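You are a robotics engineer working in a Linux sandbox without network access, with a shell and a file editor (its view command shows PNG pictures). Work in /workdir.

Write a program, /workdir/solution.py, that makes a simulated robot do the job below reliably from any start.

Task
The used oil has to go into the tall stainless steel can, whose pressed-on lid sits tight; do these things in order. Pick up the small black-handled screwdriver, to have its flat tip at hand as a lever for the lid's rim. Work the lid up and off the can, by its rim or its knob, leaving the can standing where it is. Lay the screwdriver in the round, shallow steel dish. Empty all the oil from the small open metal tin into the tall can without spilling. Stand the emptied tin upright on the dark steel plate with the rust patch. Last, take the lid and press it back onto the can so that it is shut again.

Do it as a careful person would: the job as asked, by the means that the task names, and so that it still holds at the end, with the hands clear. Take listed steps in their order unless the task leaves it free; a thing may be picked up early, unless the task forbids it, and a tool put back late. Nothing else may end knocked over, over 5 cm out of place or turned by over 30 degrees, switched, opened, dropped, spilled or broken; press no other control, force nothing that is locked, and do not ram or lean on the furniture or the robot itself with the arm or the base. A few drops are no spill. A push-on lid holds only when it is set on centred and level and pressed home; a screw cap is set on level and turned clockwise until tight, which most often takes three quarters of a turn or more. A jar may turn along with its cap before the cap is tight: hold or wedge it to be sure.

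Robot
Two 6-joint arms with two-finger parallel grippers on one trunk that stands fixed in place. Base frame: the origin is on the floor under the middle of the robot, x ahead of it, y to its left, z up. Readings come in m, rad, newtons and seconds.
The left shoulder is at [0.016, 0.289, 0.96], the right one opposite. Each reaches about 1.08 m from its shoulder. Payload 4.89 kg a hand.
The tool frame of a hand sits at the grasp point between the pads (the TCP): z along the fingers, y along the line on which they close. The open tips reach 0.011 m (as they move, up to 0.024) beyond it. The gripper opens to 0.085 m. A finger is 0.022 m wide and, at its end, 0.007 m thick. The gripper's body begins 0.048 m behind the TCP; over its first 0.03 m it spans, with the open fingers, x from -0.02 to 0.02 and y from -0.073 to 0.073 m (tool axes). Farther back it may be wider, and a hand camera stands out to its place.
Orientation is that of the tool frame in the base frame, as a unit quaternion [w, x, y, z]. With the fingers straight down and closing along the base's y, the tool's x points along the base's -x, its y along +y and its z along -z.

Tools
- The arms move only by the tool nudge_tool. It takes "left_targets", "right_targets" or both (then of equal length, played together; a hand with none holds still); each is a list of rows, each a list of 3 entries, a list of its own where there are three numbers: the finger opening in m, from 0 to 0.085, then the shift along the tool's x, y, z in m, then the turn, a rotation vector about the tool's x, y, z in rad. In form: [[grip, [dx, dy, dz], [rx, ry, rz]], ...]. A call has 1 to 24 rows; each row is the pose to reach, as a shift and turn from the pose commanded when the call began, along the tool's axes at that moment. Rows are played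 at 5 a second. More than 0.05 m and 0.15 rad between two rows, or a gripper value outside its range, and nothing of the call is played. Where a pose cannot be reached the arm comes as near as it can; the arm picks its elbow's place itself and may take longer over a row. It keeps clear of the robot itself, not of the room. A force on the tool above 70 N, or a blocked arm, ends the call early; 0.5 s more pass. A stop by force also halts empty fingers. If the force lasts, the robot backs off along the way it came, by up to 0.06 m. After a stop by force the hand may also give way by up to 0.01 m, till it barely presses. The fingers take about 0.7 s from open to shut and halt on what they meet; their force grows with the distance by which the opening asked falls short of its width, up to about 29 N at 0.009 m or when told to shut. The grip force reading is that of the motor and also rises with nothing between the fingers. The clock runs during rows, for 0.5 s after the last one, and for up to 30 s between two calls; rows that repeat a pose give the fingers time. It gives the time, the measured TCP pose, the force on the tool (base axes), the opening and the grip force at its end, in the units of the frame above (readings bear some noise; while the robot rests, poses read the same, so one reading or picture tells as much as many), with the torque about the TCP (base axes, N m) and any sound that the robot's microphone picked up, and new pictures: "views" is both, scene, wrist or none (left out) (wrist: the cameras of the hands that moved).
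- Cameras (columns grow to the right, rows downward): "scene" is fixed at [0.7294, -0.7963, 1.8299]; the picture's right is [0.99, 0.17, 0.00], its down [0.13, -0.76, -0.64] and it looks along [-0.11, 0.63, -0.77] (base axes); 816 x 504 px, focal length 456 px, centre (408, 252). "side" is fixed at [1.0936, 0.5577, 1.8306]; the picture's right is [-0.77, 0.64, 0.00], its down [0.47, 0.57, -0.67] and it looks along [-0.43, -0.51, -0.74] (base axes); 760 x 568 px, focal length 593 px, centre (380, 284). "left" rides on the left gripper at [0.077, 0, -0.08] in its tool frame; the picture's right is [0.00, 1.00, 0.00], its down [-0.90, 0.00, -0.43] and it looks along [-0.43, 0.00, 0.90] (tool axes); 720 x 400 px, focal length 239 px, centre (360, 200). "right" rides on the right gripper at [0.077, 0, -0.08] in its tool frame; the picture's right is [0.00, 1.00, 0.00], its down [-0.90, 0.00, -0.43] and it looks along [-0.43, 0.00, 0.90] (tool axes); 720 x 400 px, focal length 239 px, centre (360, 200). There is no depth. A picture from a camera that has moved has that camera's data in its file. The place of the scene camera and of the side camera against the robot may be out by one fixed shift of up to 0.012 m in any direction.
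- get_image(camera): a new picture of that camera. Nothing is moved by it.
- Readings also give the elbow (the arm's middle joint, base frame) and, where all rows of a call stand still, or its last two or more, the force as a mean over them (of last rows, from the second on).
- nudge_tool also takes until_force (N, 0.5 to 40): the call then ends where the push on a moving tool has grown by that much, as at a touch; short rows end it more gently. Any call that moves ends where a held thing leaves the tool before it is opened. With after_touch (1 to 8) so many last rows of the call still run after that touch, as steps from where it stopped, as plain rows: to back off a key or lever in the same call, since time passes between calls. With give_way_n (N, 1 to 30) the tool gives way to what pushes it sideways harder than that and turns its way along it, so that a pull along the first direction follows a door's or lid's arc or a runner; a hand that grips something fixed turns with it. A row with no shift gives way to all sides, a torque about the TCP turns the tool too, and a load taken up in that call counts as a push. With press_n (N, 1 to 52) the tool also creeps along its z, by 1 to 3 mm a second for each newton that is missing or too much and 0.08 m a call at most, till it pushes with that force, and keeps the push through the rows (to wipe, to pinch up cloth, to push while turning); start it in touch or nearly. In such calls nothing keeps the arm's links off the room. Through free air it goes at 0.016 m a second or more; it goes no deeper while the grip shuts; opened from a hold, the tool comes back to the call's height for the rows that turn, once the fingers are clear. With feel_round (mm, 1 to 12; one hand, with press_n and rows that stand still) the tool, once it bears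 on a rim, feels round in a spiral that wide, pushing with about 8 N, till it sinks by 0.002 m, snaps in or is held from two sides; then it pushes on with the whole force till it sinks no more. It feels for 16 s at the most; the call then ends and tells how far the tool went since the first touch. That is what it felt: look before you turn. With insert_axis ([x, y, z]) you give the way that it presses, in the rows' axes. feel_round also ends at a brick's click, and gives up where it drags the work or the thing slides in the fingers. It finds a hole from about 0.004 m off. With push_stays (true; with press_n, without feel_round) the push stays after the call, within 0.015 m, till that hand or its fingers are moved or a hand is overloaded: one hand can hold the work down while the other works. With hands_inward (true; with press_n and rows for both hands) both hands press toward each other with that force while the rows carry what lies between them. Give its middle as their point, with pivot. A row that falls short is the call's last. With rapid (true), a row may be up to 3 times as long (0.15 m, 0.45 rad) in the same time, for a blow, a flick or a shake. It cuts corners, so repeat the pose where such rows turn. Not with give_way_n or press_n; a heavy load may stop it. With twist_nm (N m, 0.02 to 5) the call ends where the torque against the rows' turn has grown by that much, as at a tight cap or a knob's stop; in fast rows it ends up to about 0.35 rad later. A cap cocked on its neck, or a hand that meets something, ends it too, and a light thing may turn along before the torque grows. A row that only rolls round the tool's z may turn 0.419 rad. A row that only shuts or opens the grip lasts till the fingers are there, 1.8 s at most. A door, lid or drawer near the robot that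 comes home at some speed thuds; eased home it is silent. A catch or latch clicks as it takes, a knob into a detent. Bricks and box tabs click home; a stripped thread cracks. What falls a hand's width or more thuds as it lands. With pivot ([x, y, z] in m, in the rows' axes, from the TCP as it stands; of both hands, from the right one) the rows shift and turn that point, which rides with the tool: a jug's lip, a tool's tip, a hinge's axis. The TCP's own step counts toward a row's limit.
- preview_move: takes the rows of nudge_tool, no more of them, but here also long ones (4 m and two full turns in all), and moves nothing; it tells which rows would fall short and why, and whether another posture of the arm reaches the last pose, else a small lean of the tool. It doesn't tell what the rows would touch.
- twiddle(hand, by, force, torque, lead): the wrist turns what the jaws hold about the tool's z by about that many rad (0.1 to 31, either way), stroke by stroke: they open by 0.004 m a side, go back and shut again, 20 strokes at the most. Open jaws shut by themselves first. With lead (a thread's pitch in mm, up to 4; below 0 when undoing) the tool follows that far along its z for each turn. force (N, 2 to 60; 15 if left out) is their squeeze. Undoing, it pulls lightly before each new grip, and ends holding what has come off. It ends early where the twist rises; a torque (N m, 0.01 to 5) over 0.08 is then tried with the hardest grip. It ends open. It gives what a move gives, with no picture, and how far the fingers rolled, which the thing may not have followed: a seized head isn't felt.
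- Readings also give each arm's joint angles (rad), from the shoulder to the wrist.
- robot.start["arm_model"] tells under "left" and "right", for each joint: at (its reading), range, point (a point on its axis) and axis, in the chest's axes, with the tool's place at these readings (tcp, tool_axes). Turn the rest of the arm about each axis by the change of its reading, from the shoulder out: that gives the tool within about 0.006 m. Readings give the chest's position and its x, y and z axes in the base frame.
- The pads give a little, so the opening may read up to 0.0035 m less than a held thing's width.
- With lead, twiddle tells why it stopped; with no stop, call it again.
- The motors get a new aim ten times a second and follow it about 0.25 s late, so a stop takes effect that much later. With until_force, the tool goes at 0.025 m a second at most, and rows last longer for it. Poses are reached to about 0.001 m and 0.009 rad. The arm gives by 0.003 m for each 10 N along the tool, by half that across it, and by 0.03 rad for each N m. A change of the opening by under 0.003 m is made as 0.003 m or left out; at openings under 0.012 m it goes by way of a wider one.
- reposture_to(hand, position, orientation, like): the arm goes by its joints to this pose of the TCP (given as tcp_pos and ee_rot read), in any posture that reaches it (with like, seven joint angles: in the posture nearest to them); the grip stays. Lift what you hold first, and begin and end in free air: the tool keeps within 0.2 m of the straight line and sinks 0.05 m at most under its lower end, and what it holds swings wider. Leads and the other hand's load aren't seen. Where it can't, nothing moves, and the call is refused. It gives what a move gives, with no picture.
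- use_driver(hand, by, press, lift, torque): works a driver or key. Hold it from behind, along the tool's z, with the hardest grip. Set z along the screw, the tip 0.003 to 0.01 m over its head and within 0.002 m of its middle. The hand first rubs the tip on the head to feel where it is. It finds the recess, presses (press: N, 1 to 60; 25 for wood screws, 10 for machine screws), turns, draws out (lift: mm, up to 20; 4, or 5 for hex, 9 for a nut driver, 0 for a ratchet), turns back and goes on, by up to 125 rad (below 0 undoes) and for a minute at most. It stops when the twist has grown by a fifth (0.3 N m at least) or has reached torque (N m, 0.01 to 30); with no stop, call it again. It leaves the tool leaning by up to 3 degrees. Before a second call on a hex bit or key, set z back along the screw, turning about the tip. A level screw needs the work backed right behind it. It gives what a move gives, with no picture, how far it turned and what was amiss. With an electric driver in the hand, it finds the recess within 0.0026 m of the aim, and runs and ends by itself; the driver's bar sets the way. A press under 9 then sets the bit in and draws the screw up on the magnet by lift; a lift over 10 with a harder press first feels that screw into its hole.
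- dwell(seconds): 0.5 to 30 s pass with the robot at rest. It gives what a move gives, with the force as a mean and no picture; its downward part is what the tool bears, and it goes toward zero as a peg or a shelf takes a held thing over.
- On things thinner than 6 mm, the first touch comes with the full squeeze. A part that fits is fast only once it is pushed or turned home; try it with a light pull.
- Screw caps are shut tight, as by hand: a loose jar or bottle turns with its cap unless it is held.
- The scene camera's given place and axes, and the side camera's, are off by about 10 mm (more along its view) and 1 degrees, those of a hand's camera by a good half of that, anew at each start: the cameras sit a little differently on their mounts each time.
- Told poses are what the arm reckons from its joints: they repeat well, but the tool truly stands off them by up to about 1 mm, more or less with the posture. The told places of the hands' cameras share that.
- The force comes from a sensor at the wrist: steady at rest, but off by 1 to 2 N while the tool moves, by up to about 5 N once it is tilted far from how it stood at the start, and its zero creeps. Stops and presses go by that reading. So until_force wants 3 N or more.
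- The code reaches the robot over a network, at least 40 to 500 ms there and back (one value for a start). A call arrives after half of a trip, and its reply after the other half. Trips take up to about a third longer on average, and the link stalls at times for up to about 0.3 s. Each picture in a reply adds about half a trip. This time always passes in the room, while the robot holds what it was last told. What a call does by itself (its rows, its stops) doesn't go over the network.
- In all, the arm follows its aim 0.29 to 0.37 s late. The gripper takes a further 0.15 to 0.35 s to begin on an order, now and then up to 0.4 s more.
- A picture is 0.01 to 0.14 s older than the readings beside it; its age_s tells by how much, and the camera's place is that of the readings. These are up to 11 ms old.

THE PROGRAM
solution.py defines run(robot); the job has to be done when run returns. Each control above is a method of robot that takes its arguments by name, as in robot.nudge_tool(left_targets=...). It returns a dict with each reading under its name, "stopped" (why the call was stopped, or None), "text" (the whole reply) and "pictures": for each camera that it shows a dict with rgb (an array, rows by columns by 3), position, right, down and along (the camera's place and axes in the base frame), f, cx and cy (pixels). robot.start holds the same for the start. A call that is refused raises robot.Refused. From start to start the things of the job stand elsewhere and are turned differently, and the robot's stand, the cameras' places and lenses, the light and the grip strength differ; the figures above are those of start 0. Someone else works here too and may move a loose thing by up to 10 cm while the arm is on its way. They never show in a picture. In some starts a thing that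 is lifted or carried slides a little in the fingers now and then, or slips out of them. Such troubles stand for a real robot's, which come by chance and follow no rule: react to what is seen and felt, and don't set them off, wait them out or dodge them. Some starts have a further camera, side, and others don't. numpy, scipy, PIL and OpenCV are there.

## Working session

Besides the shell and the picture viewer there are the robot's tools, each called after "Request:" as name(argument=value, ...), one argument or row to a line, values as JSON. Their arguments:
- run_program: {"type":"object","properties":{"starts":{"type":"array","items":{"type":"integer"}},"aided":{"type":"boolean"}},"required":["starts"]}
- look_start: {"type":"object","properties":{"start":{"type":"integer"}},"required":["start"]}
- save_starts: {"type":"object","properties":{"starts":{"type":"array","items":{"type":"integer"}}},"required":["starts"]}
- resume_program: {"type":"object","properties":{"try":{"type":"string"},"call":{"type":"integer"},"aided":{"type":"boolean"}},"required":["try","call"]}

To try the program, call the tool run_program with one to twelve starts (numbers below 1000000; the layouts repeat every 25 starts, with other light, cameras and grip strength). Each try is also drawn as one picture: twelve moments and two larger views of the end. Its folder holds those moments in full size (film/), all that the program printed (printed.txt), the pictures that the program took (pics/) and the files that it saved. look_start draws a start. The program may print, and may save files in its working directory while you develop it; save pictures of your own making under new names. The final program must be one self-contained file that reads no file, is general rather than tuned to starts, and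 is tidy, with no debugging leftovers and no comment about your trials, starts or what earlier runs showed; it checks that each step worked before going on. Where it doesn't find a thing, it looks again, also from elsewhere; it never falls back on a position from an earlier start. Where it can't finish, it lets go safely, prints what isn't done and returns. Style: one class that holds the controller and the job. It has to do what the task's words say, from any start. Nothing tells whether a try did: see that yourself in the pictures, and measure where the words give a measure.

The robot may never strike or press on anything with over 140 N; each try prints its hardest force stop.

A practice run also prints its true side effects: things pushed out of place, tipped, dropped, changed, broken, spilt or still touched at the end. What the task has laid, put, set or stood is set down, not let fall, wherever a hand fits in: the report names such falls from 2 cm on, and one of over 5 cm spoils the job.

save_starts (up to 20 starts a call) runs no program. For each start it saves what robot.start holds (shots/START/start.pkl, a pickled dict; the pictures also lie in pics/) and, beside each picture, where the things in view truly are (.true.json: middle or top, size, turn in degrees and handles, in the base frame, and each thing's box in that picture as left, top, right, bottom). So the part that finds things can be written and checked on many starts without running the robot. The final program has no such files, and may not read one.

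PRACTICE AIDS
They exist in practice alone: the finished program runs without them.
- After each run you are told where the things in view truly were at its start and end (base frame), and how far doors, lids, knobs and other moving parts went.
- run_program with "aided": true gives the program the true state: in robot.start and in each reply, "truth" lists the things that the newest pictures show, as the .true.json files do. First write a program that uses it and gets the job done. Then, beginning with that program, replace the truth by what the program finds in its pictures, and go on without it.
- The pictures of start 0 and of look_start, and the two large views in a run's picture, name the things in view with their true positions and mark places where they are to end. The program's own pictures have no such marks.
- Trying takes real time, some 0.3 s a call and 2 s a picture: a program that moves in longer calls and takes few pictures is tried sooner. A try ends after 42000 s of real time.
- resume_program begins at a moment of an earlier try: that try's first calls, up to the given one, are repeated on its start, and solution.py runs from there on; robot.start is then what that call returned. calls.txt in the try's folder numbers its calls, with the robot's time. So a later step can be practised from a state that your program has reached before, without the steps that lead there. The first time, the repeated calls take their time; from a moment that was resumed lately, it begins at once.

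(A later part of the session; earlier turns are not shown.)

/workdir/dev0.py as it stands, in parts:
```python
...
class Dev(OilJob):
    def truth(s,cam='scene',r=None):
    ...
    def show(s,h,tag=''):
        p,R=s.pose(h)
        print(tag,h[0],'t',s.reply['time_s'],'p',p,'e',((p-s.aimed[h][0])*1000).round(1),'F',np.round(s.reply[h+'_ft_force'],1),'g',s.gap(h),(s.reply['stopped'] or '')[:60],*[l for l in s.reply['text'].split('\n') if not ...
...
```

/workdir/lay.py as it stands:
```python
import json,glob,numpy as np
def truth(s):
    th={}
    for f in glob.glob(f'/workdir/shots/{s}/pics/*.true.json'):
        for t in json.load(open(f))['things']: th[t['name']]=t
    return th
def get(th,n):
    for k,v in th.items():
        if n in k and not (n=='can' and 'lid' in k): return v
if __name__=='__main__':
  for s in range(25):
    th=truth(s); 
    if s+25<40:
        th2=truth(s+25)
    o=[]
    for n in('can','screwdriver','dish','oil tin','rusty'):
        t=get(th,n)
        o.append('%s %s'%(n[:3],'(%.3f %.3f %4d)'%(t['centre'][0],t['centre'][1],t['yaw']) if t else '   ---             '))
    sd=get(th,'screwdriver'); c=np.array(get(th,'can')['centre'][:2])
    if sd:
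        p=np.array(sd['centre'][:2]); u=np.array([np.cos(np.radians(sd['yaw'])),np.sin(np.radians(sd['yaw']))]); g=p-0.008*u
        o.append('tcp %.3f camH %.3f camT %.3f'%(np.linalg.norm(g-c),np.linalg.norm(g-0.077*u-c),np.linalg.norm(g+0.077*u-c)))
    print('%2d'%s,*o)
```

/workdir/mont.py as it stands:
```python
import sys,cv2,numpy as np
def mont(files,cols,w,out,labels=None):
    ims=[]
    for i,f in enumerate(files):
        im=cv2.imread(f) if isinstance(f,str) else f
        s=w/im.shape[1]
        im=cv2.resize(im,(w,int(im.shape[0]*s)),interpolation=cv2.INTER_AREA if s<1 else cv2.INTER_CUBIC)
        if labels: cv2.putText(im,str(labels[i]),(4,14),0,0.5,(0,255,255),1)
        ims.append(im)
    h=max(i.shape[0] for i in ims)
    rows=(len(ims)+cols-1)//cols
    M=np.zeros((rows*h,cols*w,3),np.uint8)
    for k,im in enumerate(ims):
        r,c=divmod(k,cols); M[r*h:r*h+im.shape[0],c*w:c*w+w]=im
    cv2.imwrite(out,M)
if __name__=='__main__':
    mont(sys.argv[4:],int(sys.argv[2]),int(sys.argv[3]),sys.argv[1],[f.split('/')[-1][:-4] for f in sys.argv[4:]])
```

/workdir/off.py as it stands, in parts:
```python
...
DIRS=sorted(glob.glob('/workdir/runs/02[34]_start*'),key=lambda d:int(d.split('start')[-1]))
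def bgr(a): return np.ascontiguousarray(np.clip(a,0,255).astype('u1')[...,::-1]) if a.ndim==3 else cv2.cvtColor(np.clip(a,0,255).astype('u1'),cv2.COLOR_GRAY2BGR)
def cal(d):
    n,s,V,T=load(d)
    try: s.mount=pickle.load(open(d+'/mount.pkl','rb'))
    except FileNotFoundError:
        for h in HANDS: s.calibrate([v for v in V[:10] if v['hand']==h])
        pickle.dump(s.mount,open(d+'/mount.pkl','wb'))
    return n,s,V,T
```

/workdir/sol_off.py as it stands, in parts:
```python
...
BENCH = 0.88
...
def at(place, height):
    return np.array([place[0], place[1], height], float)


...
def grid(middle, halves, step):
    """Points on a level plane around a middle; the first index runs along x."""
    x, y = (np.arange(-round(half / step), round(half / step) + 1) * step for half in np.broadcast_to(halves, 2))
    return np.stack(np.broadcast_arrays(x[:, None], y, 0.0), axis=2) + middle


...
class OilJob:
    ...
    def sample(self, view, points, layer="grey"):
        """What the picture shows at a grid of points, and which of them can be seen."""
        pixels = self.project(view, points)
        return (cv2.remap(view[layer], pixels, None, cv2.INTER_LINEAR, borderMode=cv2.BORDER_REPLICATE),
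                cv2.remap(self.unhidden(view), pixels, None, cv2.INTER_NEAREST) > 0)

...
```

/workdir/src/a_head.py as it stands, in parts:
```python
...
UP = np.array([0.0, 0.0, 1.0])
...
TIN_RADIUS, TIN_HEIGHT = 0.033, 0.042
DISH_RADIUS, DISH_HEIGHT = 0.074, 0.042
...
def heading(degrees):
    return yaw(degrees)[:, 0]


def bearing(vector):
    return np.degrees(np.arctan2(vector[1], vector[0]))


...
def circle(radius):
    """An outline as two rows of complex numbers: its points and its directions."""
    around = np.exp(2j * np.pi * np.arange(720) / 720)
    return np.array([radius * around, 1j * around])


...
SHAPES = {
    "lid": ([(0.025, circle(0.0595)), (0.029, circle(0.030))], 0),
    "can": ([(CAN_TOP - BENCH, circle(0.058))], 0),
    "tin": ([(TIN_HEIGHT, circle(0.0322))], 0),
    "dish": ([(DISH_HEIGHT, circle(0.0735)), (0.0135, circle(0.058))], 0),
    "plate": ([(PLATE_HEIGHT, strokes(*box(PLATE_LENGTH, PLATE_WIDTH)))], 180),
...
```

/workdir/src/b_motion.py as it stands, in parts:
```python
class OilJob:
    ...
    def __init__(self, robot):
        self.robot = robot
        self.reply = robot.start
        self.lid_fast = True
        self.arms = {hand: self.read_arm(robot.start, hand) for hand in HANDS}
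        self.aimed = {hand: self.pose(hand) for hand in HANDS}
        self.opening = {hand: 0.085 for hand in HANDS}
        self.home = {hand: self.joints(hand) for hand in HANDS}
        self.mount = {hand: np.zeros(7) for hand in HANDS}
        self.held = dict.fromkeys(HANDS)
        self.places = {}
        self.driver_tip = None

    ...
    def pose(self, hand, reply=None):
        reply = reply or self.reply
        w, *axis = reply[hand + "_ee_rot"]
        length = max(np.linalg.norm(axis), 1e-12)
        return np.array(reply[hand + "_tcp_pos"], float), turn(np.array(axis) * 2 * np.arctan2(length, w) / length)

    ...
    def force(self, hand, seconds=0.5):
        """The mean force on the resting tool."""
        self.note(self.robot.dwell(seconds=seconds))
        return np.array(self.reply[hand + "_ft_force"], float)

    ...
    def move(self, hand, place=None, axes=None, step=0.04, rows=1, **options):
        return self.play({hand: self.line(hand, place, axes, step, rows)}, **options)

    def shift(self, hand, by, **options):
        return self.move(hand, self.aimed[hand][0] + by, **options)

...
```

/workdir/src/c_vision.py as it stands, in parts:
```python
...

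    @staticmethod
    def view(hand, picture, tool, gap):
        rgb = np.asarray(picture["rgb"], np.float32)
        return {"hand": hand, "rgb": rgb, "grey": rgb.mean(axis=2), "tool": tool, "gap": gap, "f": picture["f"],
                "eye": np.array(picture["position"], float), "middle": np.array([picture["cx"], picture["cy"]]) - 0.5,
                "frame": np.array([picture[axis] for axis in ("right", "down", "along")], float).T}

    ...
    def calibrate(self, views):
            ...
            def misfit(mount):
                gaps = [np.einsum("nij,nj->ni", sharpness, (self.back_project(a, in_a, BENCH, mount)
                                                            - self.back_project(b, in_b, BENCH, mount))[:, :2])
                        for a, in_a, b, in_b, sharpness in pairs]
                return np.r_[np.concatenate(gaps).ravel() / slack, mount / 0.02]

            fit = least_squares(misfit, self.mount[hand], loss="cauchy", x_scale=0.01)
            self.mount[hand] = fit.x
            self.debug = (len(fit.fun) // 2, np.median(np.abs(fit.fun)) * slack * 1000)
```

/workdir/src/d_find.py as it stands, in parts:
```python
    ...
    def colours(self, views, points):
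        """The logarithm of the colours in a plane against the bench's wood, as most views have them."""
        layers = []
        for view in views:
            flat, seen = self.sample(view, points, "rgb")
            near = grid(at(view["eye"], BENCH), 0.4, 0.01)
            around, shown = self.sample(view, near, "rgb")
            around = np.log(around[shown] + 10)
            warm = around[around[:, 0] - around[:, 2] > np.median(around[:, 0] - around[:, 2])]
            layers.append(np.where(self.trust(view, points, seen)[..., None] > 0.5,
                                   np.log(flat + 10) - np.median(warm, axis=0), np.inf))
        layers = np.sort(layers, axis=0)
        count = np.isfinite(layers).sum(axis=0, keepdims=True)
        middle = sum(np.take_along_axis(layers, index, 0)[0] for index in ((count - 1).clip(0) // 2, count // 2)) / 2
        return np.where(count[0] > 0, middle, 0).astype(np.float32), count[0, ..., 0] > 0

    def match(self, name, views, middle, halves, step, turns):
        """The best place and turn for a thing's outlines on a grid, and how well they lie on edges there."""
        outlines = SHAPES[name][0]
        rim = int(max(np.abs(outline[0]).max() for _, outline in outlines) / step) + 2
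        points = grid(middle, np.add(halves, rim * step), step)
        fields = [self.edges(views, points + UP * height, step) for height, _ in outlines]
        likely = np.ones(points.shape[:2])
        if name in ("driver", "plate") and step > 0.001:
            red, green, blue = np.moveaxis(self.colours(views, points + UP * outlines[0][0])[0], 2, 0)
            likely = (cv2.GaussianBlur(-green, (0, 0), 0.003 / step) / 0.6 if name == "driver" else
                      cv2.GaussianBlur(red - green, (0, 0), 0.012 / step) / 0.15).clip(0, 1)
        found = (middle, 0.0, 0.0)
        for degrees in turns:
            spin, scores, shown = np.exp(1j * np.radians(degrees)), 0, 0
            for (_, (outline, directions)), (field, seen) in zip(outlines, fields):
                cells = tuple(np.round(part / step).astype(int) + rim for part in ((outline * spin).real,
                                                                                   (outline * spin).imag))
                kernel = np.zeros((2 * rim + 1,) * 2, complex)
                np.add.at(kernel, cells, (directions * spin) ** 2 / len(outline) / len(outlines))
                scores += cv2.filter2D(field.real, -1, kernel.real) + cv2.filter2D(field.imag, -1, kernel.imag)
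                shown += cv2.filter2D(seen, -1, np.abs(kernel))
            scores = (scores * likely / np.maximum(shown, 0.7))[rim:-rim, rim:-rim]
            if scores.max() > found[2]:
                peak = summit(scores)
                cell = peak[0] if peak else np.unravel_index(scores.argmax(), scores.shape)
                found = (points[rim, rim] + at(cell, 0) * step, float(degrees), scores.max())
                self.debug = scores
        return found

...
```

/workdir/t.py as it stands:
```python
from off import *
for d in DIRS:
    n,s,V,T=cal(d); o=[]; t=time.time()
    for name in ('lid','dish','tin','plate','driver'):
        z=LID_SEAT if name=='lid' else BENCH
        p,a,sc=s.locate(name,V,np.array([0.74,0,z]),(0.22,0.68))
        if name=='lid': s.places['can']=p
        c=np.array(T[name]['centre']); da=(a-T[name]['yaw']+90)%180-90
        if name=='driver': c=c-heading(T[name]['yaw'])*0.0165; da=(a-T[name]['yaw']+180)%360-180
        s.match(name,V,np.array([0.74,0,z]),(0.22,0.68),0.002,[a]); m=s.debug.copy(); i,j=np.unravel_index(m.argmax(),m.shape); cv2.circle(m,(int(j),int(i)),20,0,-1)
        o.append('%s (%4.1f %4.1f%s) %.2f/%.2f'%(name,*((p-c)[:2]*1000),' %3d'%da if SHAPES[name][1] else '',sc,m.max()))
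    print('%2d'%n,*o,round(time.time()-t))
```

View /workdir/v/a.png

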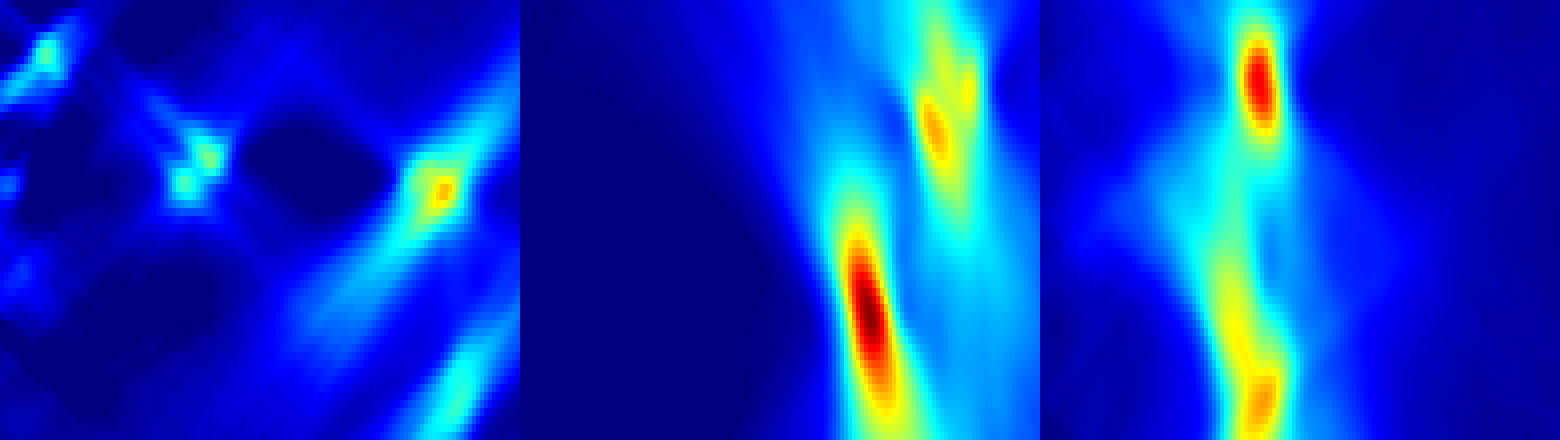

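```bash
cd /workdir && cat > t2.py <<'E'
from off import *
for d in DIRS[:7:2]:
    n,s,V,T=cal(d)
    for h,c in (('left',[0.73,0.3]),('right',[0.73,-0.25])):
        o=[]
        for v in V:
            if v['hand']!=h: continue
            P=grid(at(c,BENCH),(0.05,0.15),0.005); f,seen=s.sample(v,P,'rgb'); o.append(np.median(f[seen],axis=0).astype(int))
        print(n,h,*o)
E
python3 t2.py
```

```text
0 left [140 122 114] [146 133 117] [169 153 129] [154 140 122] [142 129 118]
0 right [194 176 147] [183 167 141] [191 174 147] [190 173 146] [197 179 150]
3 left [173 155 131] [157 142 119] [159 143 120] [177 159 135] [162 145 123]
3 right [187 169 142] [164 148 125] [176 159 134] [172 156 131] [180 163 137]
5 left [179 160 140] [159 142 123] [163 146 127] [178 160 140] [165 148 129]
5 right [123 117 108] [138 130 118] [155 146 132] [161 152 139] [145 138 129]
11 left [178 163 138] [157 144 121] [148 137 116] [184 169 144] [162 149 125]
11 right [170 131 101] [172 133 107] [201 157 127] [197 153 123] [172 133 104]
```

```bash
cd /workdir && python3 - <<'E'
s=open('src/a_head.py').read()
s=s.replace('''    "lid": ([(0.025, circle(0.0595)), (0.029, circle(0.030))], 0),''','''    "lid": ([(0.025, circle(0.0603)), (0.028, circle(0.031))], 0),''')
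s=s.replace('''([(TIN_HEIGHT, circle(0.0322))], 0)''','''([(TIN_HEIGHT, circle(0.0321))], 0)''')
s=s.replace('''([(DISH_HEIGHT, circle(0.0735)), (0.0135, circle(0.058))], 0)''','''([(DISH_HEIGHT, circle(0.0752)), (0.0135, circle(0.0635))], 0)''')
open('src/a_head.py','w').write(s)
s=open('src/d_find.py').read()
s=s.replace('''            near = grid(at(view["eye"], BENCH), 0.4, 0.01)
            around, shown = self.sample(view, near, "rgb")
            around = np.log(around[shown] + 10)
            warm = around[around[:, 0] - around[:, 2] > np.median(around[:, 0] - around[:, 2])]
''','').replace('np.median(warm, axis=0)','self.wood[view["hand"]]')
s=s.replace('''    def match(self''','''    @staticmethod
    def wooden(colours):
        red, green, blue = np.moveaxis(colours, 2, 0)
        return (np.abs(blue - red) < 0.16) & (np.abs(red - green) < 0.1) & (np.abs(green) < 0.55)

    def match(self''')
s=s.replace('''            red, green, blue = np.moveaxis(self.colours(views, points + UP * outlines[0][0])[0], 2, 0)
            likely = (cv2.GaussianBlur(-green, (0, 0), 0.003 / step) / 0.6 if name == "driver" else
                      cv2.GaussianBlur(red - green, (0, 0), 0.012 / step) / 0.15).clip(0, 1)
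''','''            colours = self.colours(views, points + UP * outlines[0][0])[0]
            clues = {"driver": ((-colours[..., 1], 0.003, 0.6), (self.wooden(colours), 0.025, 0.55)),
                     "plate": ((colours[..., 0] - colours[..., 1], 0.012, 0.15),)}
            for layer, blur, enough in clues[name]:
                likely *= (cv2.GaussianBlur(layer.astype(float), (0, 0), blur / step) / enough).clip(0, 1)
''')
open('src/d_find.py','w').write(s)
s=open('src/c_vision.py').read()
s=s.replace('''            self.debug = (len(fit.fun) // 2, np.median(np.abs(fit.fun)) * slack * 1000)
''','''        self.wood[hand] = np.log(10 + np.median(np.concatenate(
            [cv2.remap(a["rgb"], in_a[None], None, cv2.INTER_LINEAR)[0] for a, in_a, *_ in pairs]), axis=0))
''')
open('src/c_vision.py','w').write(s)
s=open('src/b_motion.py').read()
s=s.replace('''        self.held =''','''        self.wood = {}
        self.held =''')
open('src/b_motion.py','w').write(s)
s=open('off.py').read()
s=s.replace("s.mount=pickle.load","s.mount,s.wood=pickle.load").replace("pickle.dump(s.mount,","pickle.dump((s.mount,s.wood),")
open('off.py','w').write(s)
E
rm runs/*/mount.pkl; python3 t.py; cat > t2.py <<'E'
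from off import *
ims=[];L=[]
for d in DIRS[:10]:
    n,s,V,T=cal(d); P=grid(np.array([0.76,0,BENCH+0.003]),(0.3,0.76),0.004); s.places['can']=at(T['can']['centre'],BENCH)
    c,seen=s.colours(V,P); w=s.wooden(c)&seen
    im=bgr(np.exp(c)*140); im[~w,0]=255; ims.append(im); L.append(n)
mont(ims,2,761,'v/a.png',L)
E
python3 t2.py
```

```text
 0 lid (-0.4  2.2) 0.38/0.22 dish (-0.8  0.3) 0.56/0.12 tin (-0.4  1.5) 0.60/0.19 plate (-1.1  1.1   0) 0.46/0.16 driver ( 0.4  0.8   0) 0.50/0.28 11
 1 lid (-0.3  0.9) 0.34/0.21 dish ( 0.7 -0.1) 0.51/0.16 tin (-0.5  1.2) 0.62/0.25 plate (-0.1  0.1   0) 0.34/0.06 driver ( 1.4  0.5   0) 0.59/0.24 11
 3 lid ( 0.5  0.4) 0.39/0.21 dish (-1.2 -0.3) 0.54/0.12 tin ( 0.6  0.7) 0.58/0.19 plate ( 0.5  0.3   0) 0.40/0.21 driver (-0.2  0.3  -1) 0.54/0.15 10
 4 lid (-0.8 -1.6) 0.40/0.21 dish (-0.2 -1.0) 0.52/0.12 tin (-0.2 -1.6) 0.66/0.29 plate (-0.3 -2.1   0) 0.38/0.10 driver (-0.6 -1.3   0) 0.47/0.34 11
 5 lid ( 0.5 -0.4) 0.44/0.22 dish (-0.1 -0.6) 0.60/0.10 tin (-0.5  0.1) 0.65/0.18 plate (-1.1 -1.3   0) 0.43/0.15 driver (-0.2 -0.4   0) 0.65/0.29 11
 8 lid ( 0.8  1.3) 0.41/0.23 dish (-0.9 -0.2) 0.55/0.12 tin ( 0.7  0.3) 0.67/0.30 plate (-1.4 -2.2   0) 0.40/0.18 driver (-0.8 -0.9   0) 0.45/0.19 11
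11 lid (-0.0 -0.6) 0.35/0.19 dish ( 0.6 -2.4) 0.53/0.12 tin ( 0.7 -1.1) 0.58/0.26 plate (-0.5 -2.2   0) 0.53/0.20 driver ( 1.2 -1.2  -1) 0.61/0.12 11
14 lid ( 0.9  0.1) 0.27/0.20 dish ( 0.6  0.9) 0.50/0.12 tin ( 1.0  1.0) 0.64/0.16 plate (-0.5 -1.6   0) 0.42/0.15 driver ( 1.1  1.7  -1) 0.42/0.22 11
17 lid (-0.8 -2.2) 0.32/0.23 dish (-0.3 -0.2) 0.56/0.15 tin (-0.6 -2.0) 0.72/0.18 plate (-0.4 -1.5   0) 0.41/0.13 driver (-0.4 -0.6   1) 0.59/0.19 11
19 lid (-0.3  1.9) 0.37/0.18 dish (-0.2  0.4) 0.47/0.14 tin ( 0.4  1.3) 0.64/0.25 plate (-0.9 -1.7  -1) 0.49/0.21 driver ( 0.2  0.5   0) 0.56/0.19 11
22 lid ( 0.9  0.5) 0.33/0.16 dish ( 0.4  0.9) 0.55/0.09 tin ( 0.6  1.2) 0.65/0.20 plate (-1.4  0.8   0) 0.32/0.14 driver (-0.3  0.6   0) 0.58/0.26 11
```

View /workdir/v/a.png

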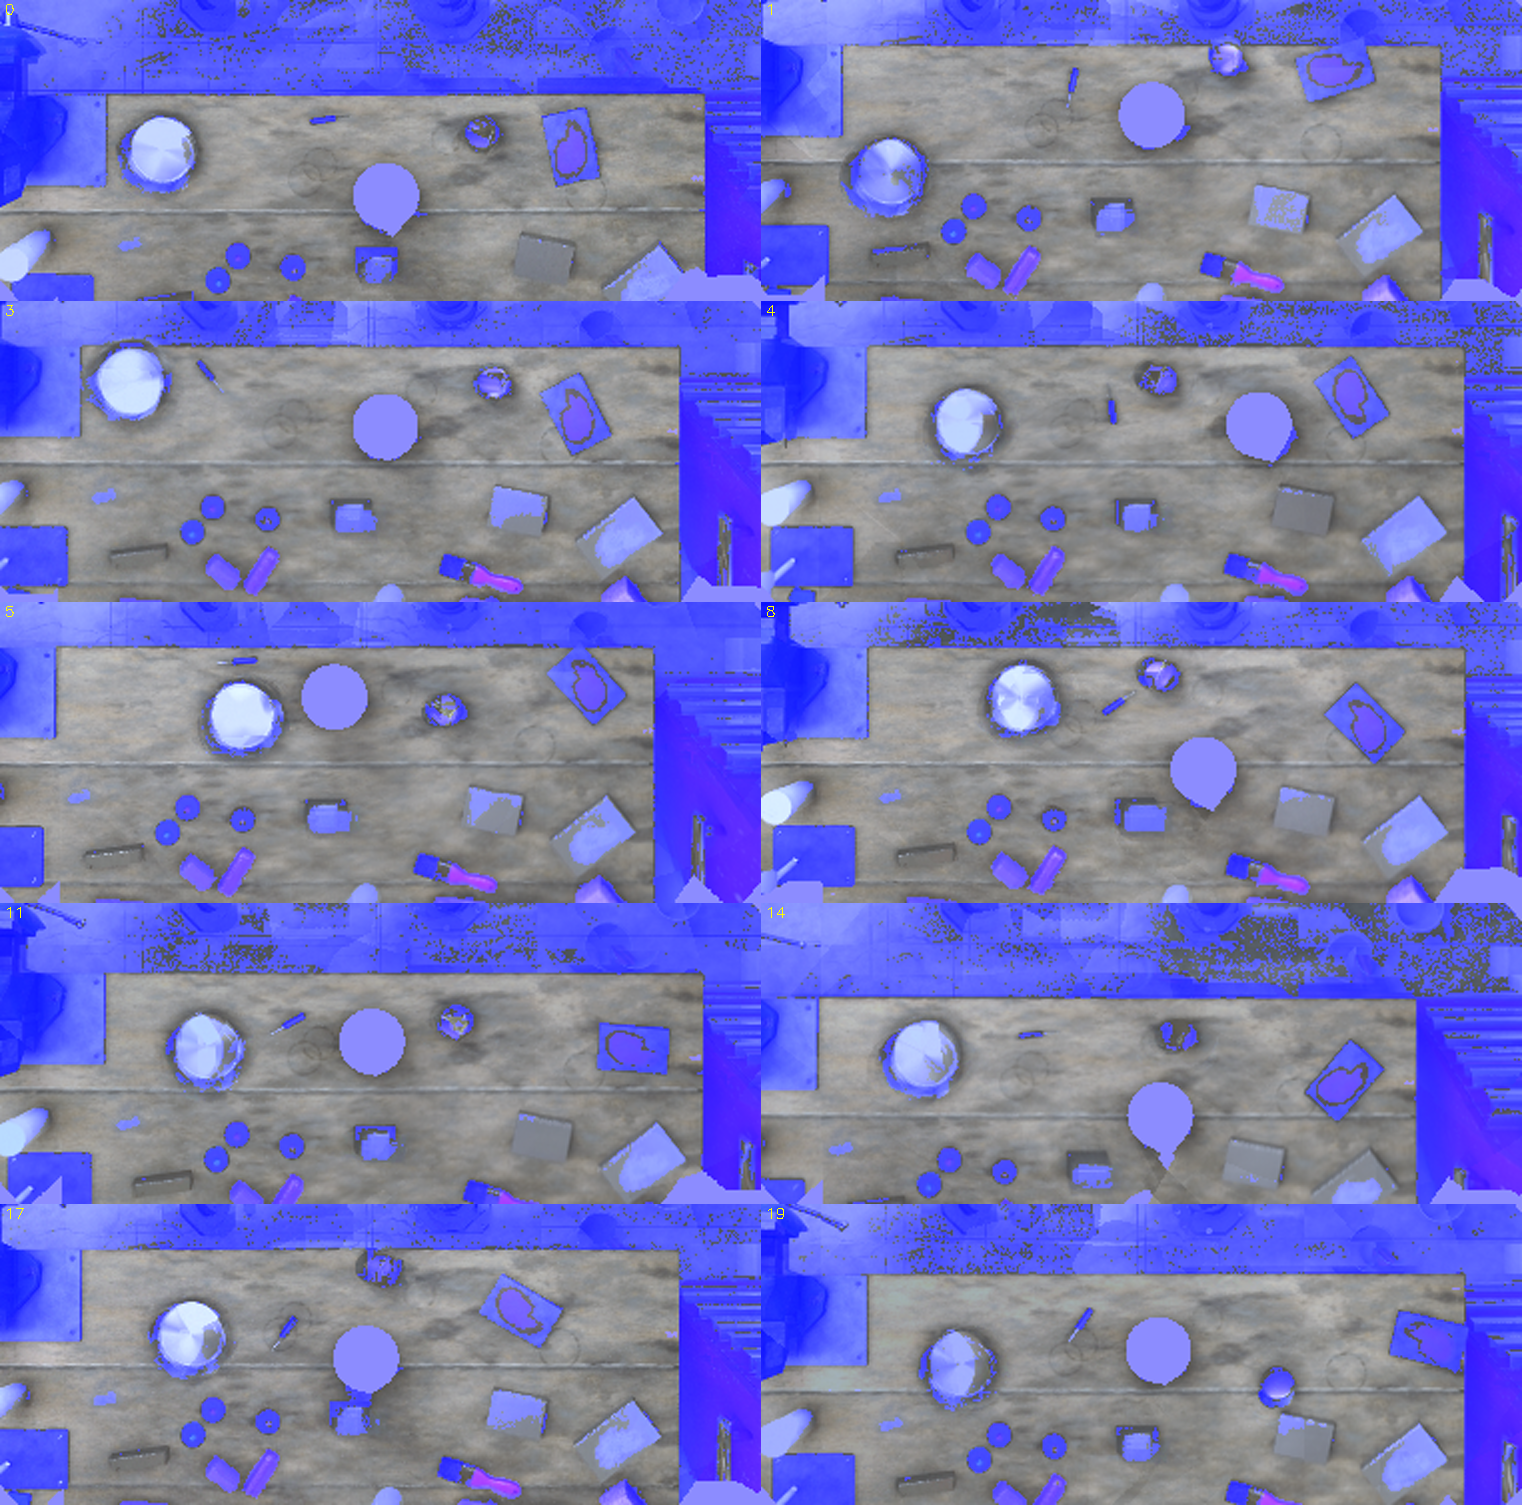

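```bash
cd /workdir && cat > e14.py <<'E'
def run(robot):
    s=Dev(robot); s.opening['left']=0.0
    s.truth(); p0,R=s.pose('left'); az=bearing(R[:,2]); u=heading(az); v=heading(az+90)
    p0=p0+at(s.T('can')-s.T('lid'),0); print(p0,s.T('can'),s.T('lid'))
    for du,dv in ((0,2),(2,0),(0,-2),(-2,0),(3,3),(-3,3),(0,-6),(6,0),(-6,0),(1,1),(0,0)):
        p=p0+(u*du+v*dv)/1000
        s.move('left',at(p,1.119),rows=3); f0=s.force('left'); t0=np.array(s.reply['left_wrist_torque'])
        st=s.move('left',at(p,1.100),step=0.002,until_force=3); z=s.pose('left')[0][2]
        f1=s.force('left')-f0; t1=np.array(s.reply['left_wrist_torque'])-t0
        s.shift('left',-UP*0.001); f=s.force('left')-f0; t=np.array(s.reply['left_wrist_torque'])-t0
        r=np.cross(f,t)/(f@f); s.truth()
        print(du,dv,st,round(z,4),f1.round(1),f.round(1),'t',t.round(3),'r',round(r@u*1000),round(r@v*1000),'lid',((s.T('lid')-s.T('can'))*1000).round(),s.tr['lid']['tilt'],s.T('can'))
        s.move('left',at(p,1.119),rows=3)
E
cat src/a_head.py src/b_motion.py dev0.py e14.py > solution.py
```

```text
(no output)
```

Request:
resume_program(
  try="019_start11",
  call=100,
  aided=true,
)

```text
start 11: the program ran to its end; ended at 320 s after 89 calls; force stops 0; side effects: none; picture: runs/025_start11/film.png
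truly, at the start (base frame, m): small screwdriver middle [0.701, -0.187, 0.886], turned -60.0 degrees; stainless rag can middle [0.736, -0.017, 0.971], turned 35.0 degrees; steel parts dish middle [0.744, -0.345, 0.901], turned 11.0 degrees; open oil tin middle [0.696, 0.154, 0.901], turned 155.0 degrees; rusty steel plate middle [0.749, 0.507, 0.885], turned -95.0 degrees; rag can lid middle [0.736, -0.017, 1.064], turned 35.0 degrees
truly, at the end (base frame, m): small screwdriver middle [0.743, -0.345, 0.9], turned 6.0 degrees; stainless rag can middle [0.741, -0.017, 0.971], turned 38.0 degrees; steel parts dish middle [0.744, -0.345, 0.901], turned 11.0 degrees; open oil tin middle [0.75, 0.508, 0.911], turned -175.0 degrees; rusty steel plate middle [0.749, 0.507, 0.885], turned -95.0 degrees; rag can lid middle [0.741, -0.017, 1.09], turned 40.0 degrees; rough steel block middle [0.93, -0.01, 0.895], turned -90.0 degrees; coarse buffing disc middle [0.945, -0.175, 0.885], turned -90.0 degrees; medium buffing disc middle [0.922, -0.285, 0.885], turned -90.0 degrees; tarnished copper bar middle [1.045, -0.188, 0.888], turned -33.0 degrees; plastic rinsing cup middle [1.105, 0.07, 0.918], turned -90.0 degrees
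[ 0.7326 -0.0134  1.1282] [ 0.741 -0.017  0.971] [ 0.74  -0.016  1.099]
0 2 True 1.1137 [-0.3 -0.5  1.4] [ 0.1 -0.3  4.3] t [0.06 0.06 0.05] r -20 3 lid [  2.   2. 113.] 0 [ 0.741 -0.017  0.971]
2 0 True 1.1128 [-0.2  0.4 -0.2] [-0.2  0.4  0.3] t [-0.05  0.01 -0.04] r -12 -102 lid [  2.  -2. 113.] 1 [ 0.741 -0.017  0.971]
0 -2 True 1.1135 [-0.2 -0.3  1.5] [-0.2 -0.6  4.1] t [0.2  0.01 0.02] r -29 39 lid [ -1.  -2. 113.] 1 [ 0.741 -0.017  0.971]
-2 0 False 1.0998 [-0.6  0.6  0.6] [-0.3  0.2  0.4] t [ 0.01 -0.01  0.03] r 5 56 lid [-1.  1. 99.] 0 [ 0.741 -0.017  0.971]
3 3 True 1.1134 [ 1.2 -0.5  1.2] [1.3 0.3 3.6] t [-0.12  0.12 -0.05] r -12 -37 lid [  4.   1. 113.] 0 [ 0.741 -0.017  0.971]
-3 3 True 1.1136 [ 0.2 -1.   2.7] [ 0.9 -1.   2.6] t [0.05 0.16 0.07] r -52 -24 lid [ -1.   3. 113.] 0 [ 0.741 -0.017  0.971]
0 -6 True 1.1135 [ 0.1 -0.6  1. ] [ 0.7 -0.8  4. ] t [0.15 0.06 0.  ] r -31 22 lid [ -4.  -5. 113.] 0 [ 0.741 -0.017  0.971]
6 0 True 1.1134 [0.3 0.5 0.9] [0.6 0.2 3.4] t [-0.13  0.06 -0.05] r 4 -39 lid [  6.  -4. 113.] 0 [ 0.741 -0.017  0.971]
-6 0 True 1.1138 [-0.4  1.3  1.4] [-0.3  1.5  3.8] t [-0.28 -0.09 -0.1 ] r 45 -49 lid [ -5.   3. 113.] 0 [ 0.741 -0.017  0.971]
1 1 False 1.0997 [1.2 0.1 0.3] [ 1.  -0.1  0.2] t [ 0.03  0.16 -0.04] r -46 22 lid [ 1.  0. 98.] 0 [ 0.741 -0.017  0.971]
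0 0 False 1.0997 [ 0.5 -0.3  0.3] [ 0.5 -0.5  0.4] t [0.07 0.09 0.04] r -78 -36 lid [ 0.  0. 98.] 0 [ 0.741 -0.017  0.971]
```

```bash
cd /workdir && cat > e14.py <<'E'
def run(robot):
    s=Dev(robot); s.opening['left']=0.0
    s.truth(); p0,R=s.pose('left'); az=bearing(R[:,2]); u=heading(az); v=heading(az+90)
    for du,dv in ((0,3),(3,0),(-3,0),(0,-3),(3,3),(-4,-3),(0,6)):
        s.move('left',at(s.aimed['left'][0],1.125),R,rows=3); s.truth(); c0=s.T('can')
        p=s.pose('left')[0]+at(c0-s.T('lid'),0)+(u*du+v*dv)/1000
        s.move('left',at(p,1.119),rows=3); f0=s.force('left')
        st=s.move('left',at(p,1.100),step=0.002,until_force=3.5); z=s.pose('left')[0][2]; t=s.reply['time_s']
        s.move('left',rows=2,press_n=7,feel_round=8,insert_axis=(s.aimed['left'][1].T@-UP).tolist()); s.show('left'); s.truth()
        print(du,dv,st,round(z,4),'dt',round(s.reply['time_s']-t),'lid',((s.T('lid')-s.T('can'))*1000).round(),s.tr['lid']['tilt'],s.T('can')-c0,s.tr['can']['tilt'])
        if s.T('lid')[2]<1.0645: break
E
cat src/a_head.py src/b_motion.py dev0.py e14.py > solution.py
```

```text
(no output)
```

Request:
resume_program(
  try="019_start11",
  call=100,
  aided=true,
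)

```text
start 11: the program ran to its end; ended at 311 s after 50 calls; force stops 0; side effects: none; picture: runs/026_start11/film.png
truly, at the start (base frame, m): small screwdriver middle [0.701, -0.187, 0.886], turned -60.0 degrees; stainless rag can middle [0.736, -0.017, 0.971], turned 35.0 degrees; steel parts dish middle [0.744, -0.345, 0.901], turned 11.0 degrees; open oil tin middle [0.696, 0.154, 0.901], turned 155.0 degrees; rusty steel plate middle [0.749, 0.507, 0.885], turned -95.0 degrees; rag can lid middle [0.736, -0.017, 1.064], turned 35.0 degrees
truly, at the end (base frame, m): small screwdriver middle [0.743, -0.345, 0.9], turned 6.0 degrees; stainless rag can middle [0.738, -0.014, 0.971], turned 43.0 degrees; steel parts dish middle [0.744, -0.345, 0.901], turned 11.0 degrees; open oil tin middle [0.75, 0.508, 0.911], turned -175.0 degrees; rusty steel plate middle [0.749, 0.507, 0.885], turned -95.0 degrees; rag can lid middle [0.739, -0.014, 1.066], turned 43.0 degrees; rough steel block middle [0.93, -0.01, 0.895], turned -90.0 degrees; coarse buffing disc middle [0.945, -0.175, 0.885], turned -90.0 degrees; medium buffing disc middle [0.922, -0.285, 0.885], turned -90.0 degrees; tarnished copper bar middle [1.045, -0.188, 0.888], turned -33.0 degrees; plastic rinsing cup middle [1.105, 0.07, 0.918], turned -90.0 degrees; bright steel plate middle [0.925, 0.325, 0.886], turned -101.0 degrees; fine buffing disc middle [0.972, -0.325, 0.885], turned -90.0 degrees
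 l t 220.2 p [ 0.7321 -0.0107  1.0949] e [0. 0. 0.] F [-0.5 -1.3  2.4] g 0.0225 stopped in row 2 (left hand): it sank and bears again, or is the left tool went since the first touch: [-0.0021, -0.0006, -0.0184]
0 3 True 1.1134 dt 9 lid [ 0.  1. 95.] 1 [-0.001  0.001  0.   ] 0
 l t 230.8 p [ 0.7326 -0.0124  1.0944] e [0. 0. 0.] F [-2.2 -0.4  1.5] g 0.0221 stopped in row 2 (left hand): it sank and bears again, or is the left tool went since the first touch: [-0.002, 0.0008, -0.0172]
3 0 True 1.1132 dt 4 lid [ 1.  0. 95.] 1 [0. 0. 0.] 0
 l t 242.1 p [ 0.7301 -0.012   1.0947] e [0. 0. 0.] F [ 0.3 -1.8  2.4] g 0.0221 stopped in row 2 (left hand): it sank and bears again, or is the left tool went since the first touch: [0.0006, -0.0005, -0.0162]
-3 0 True 1.1136 dt 4 lid [-1.  0. 95.] 1 [0. 0. 0.] 0
 l t 259.5 p [ 0.7319 -0.0139  1.0945] e [0. 0. 0.] F [-1.9 -0.7  1.6] g 0.0221 stopped in row 2 (left hand): it sank and bears again, or is the left tool went since the first touch: [0.0023, 0.0009, -0.0177]
0 -3 True 1.1127 dt 11 lid [ 0. -1. 95.] 1 [0. 0. 0.] 0
 l t 273.2 p [ 0.7331 -0.0116  1.0939] e [0. 0. 0.] F [-1.1 -1.4  0.4] g 0.0221 stopped in row 2 (left hand): it sank and bears again, or is the left tool went since the first touch: [-0.0039, -0.0002, -0.0186]
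3 3 True 1.1132 dt 7 lid [ 0.  0. 94.] 0 [0.001 0.001 0.   ] 0
 l t 291.8 p [ 0.7305 -0.0139  1.0942] e [0. 0. 0.] F [-0.1 -0.2  1.3] g 0.0221 stopped in row 2 (left hand): it sank and bears again, or is the left tool went since the first touch: [0.0021, -0.0021, -0.0184]
-4 -3 True 1.1129 dt 11 lid [-1.  0. 95.] 1 [-0.001 -0.002  0.   ] 0
 l t 310.6 p [ 0.7301 -0.011   1.0943] e [0. 0. 0.] F [-1.4 -1.6  1.2] g 0.0221 stopped in row 2 (left hand): it sank and bears again, or is the left tool went since the first touch: [-0.0045, -0.0021, -0.0184]
0 6 True 1.1127 dt 12 lid [ 1.  0. 95.] 1 [-0.002  0.003  0.   ] 0
```

```bash
cd /workdir && python3 - <<'E'
from mont import mont
import glob
f=[]
for d in ('019_start11','019_start4'):
    g=sorted(glob.glob(f'runs/{d}/pics/*_left.png'))[1:]; print(len(g)); f+=[g[1],g[3],g[5],g[7],g[-2],g[-1]]
mont(f,3,520,'v/a.png')
E
```

```text
12
12
```

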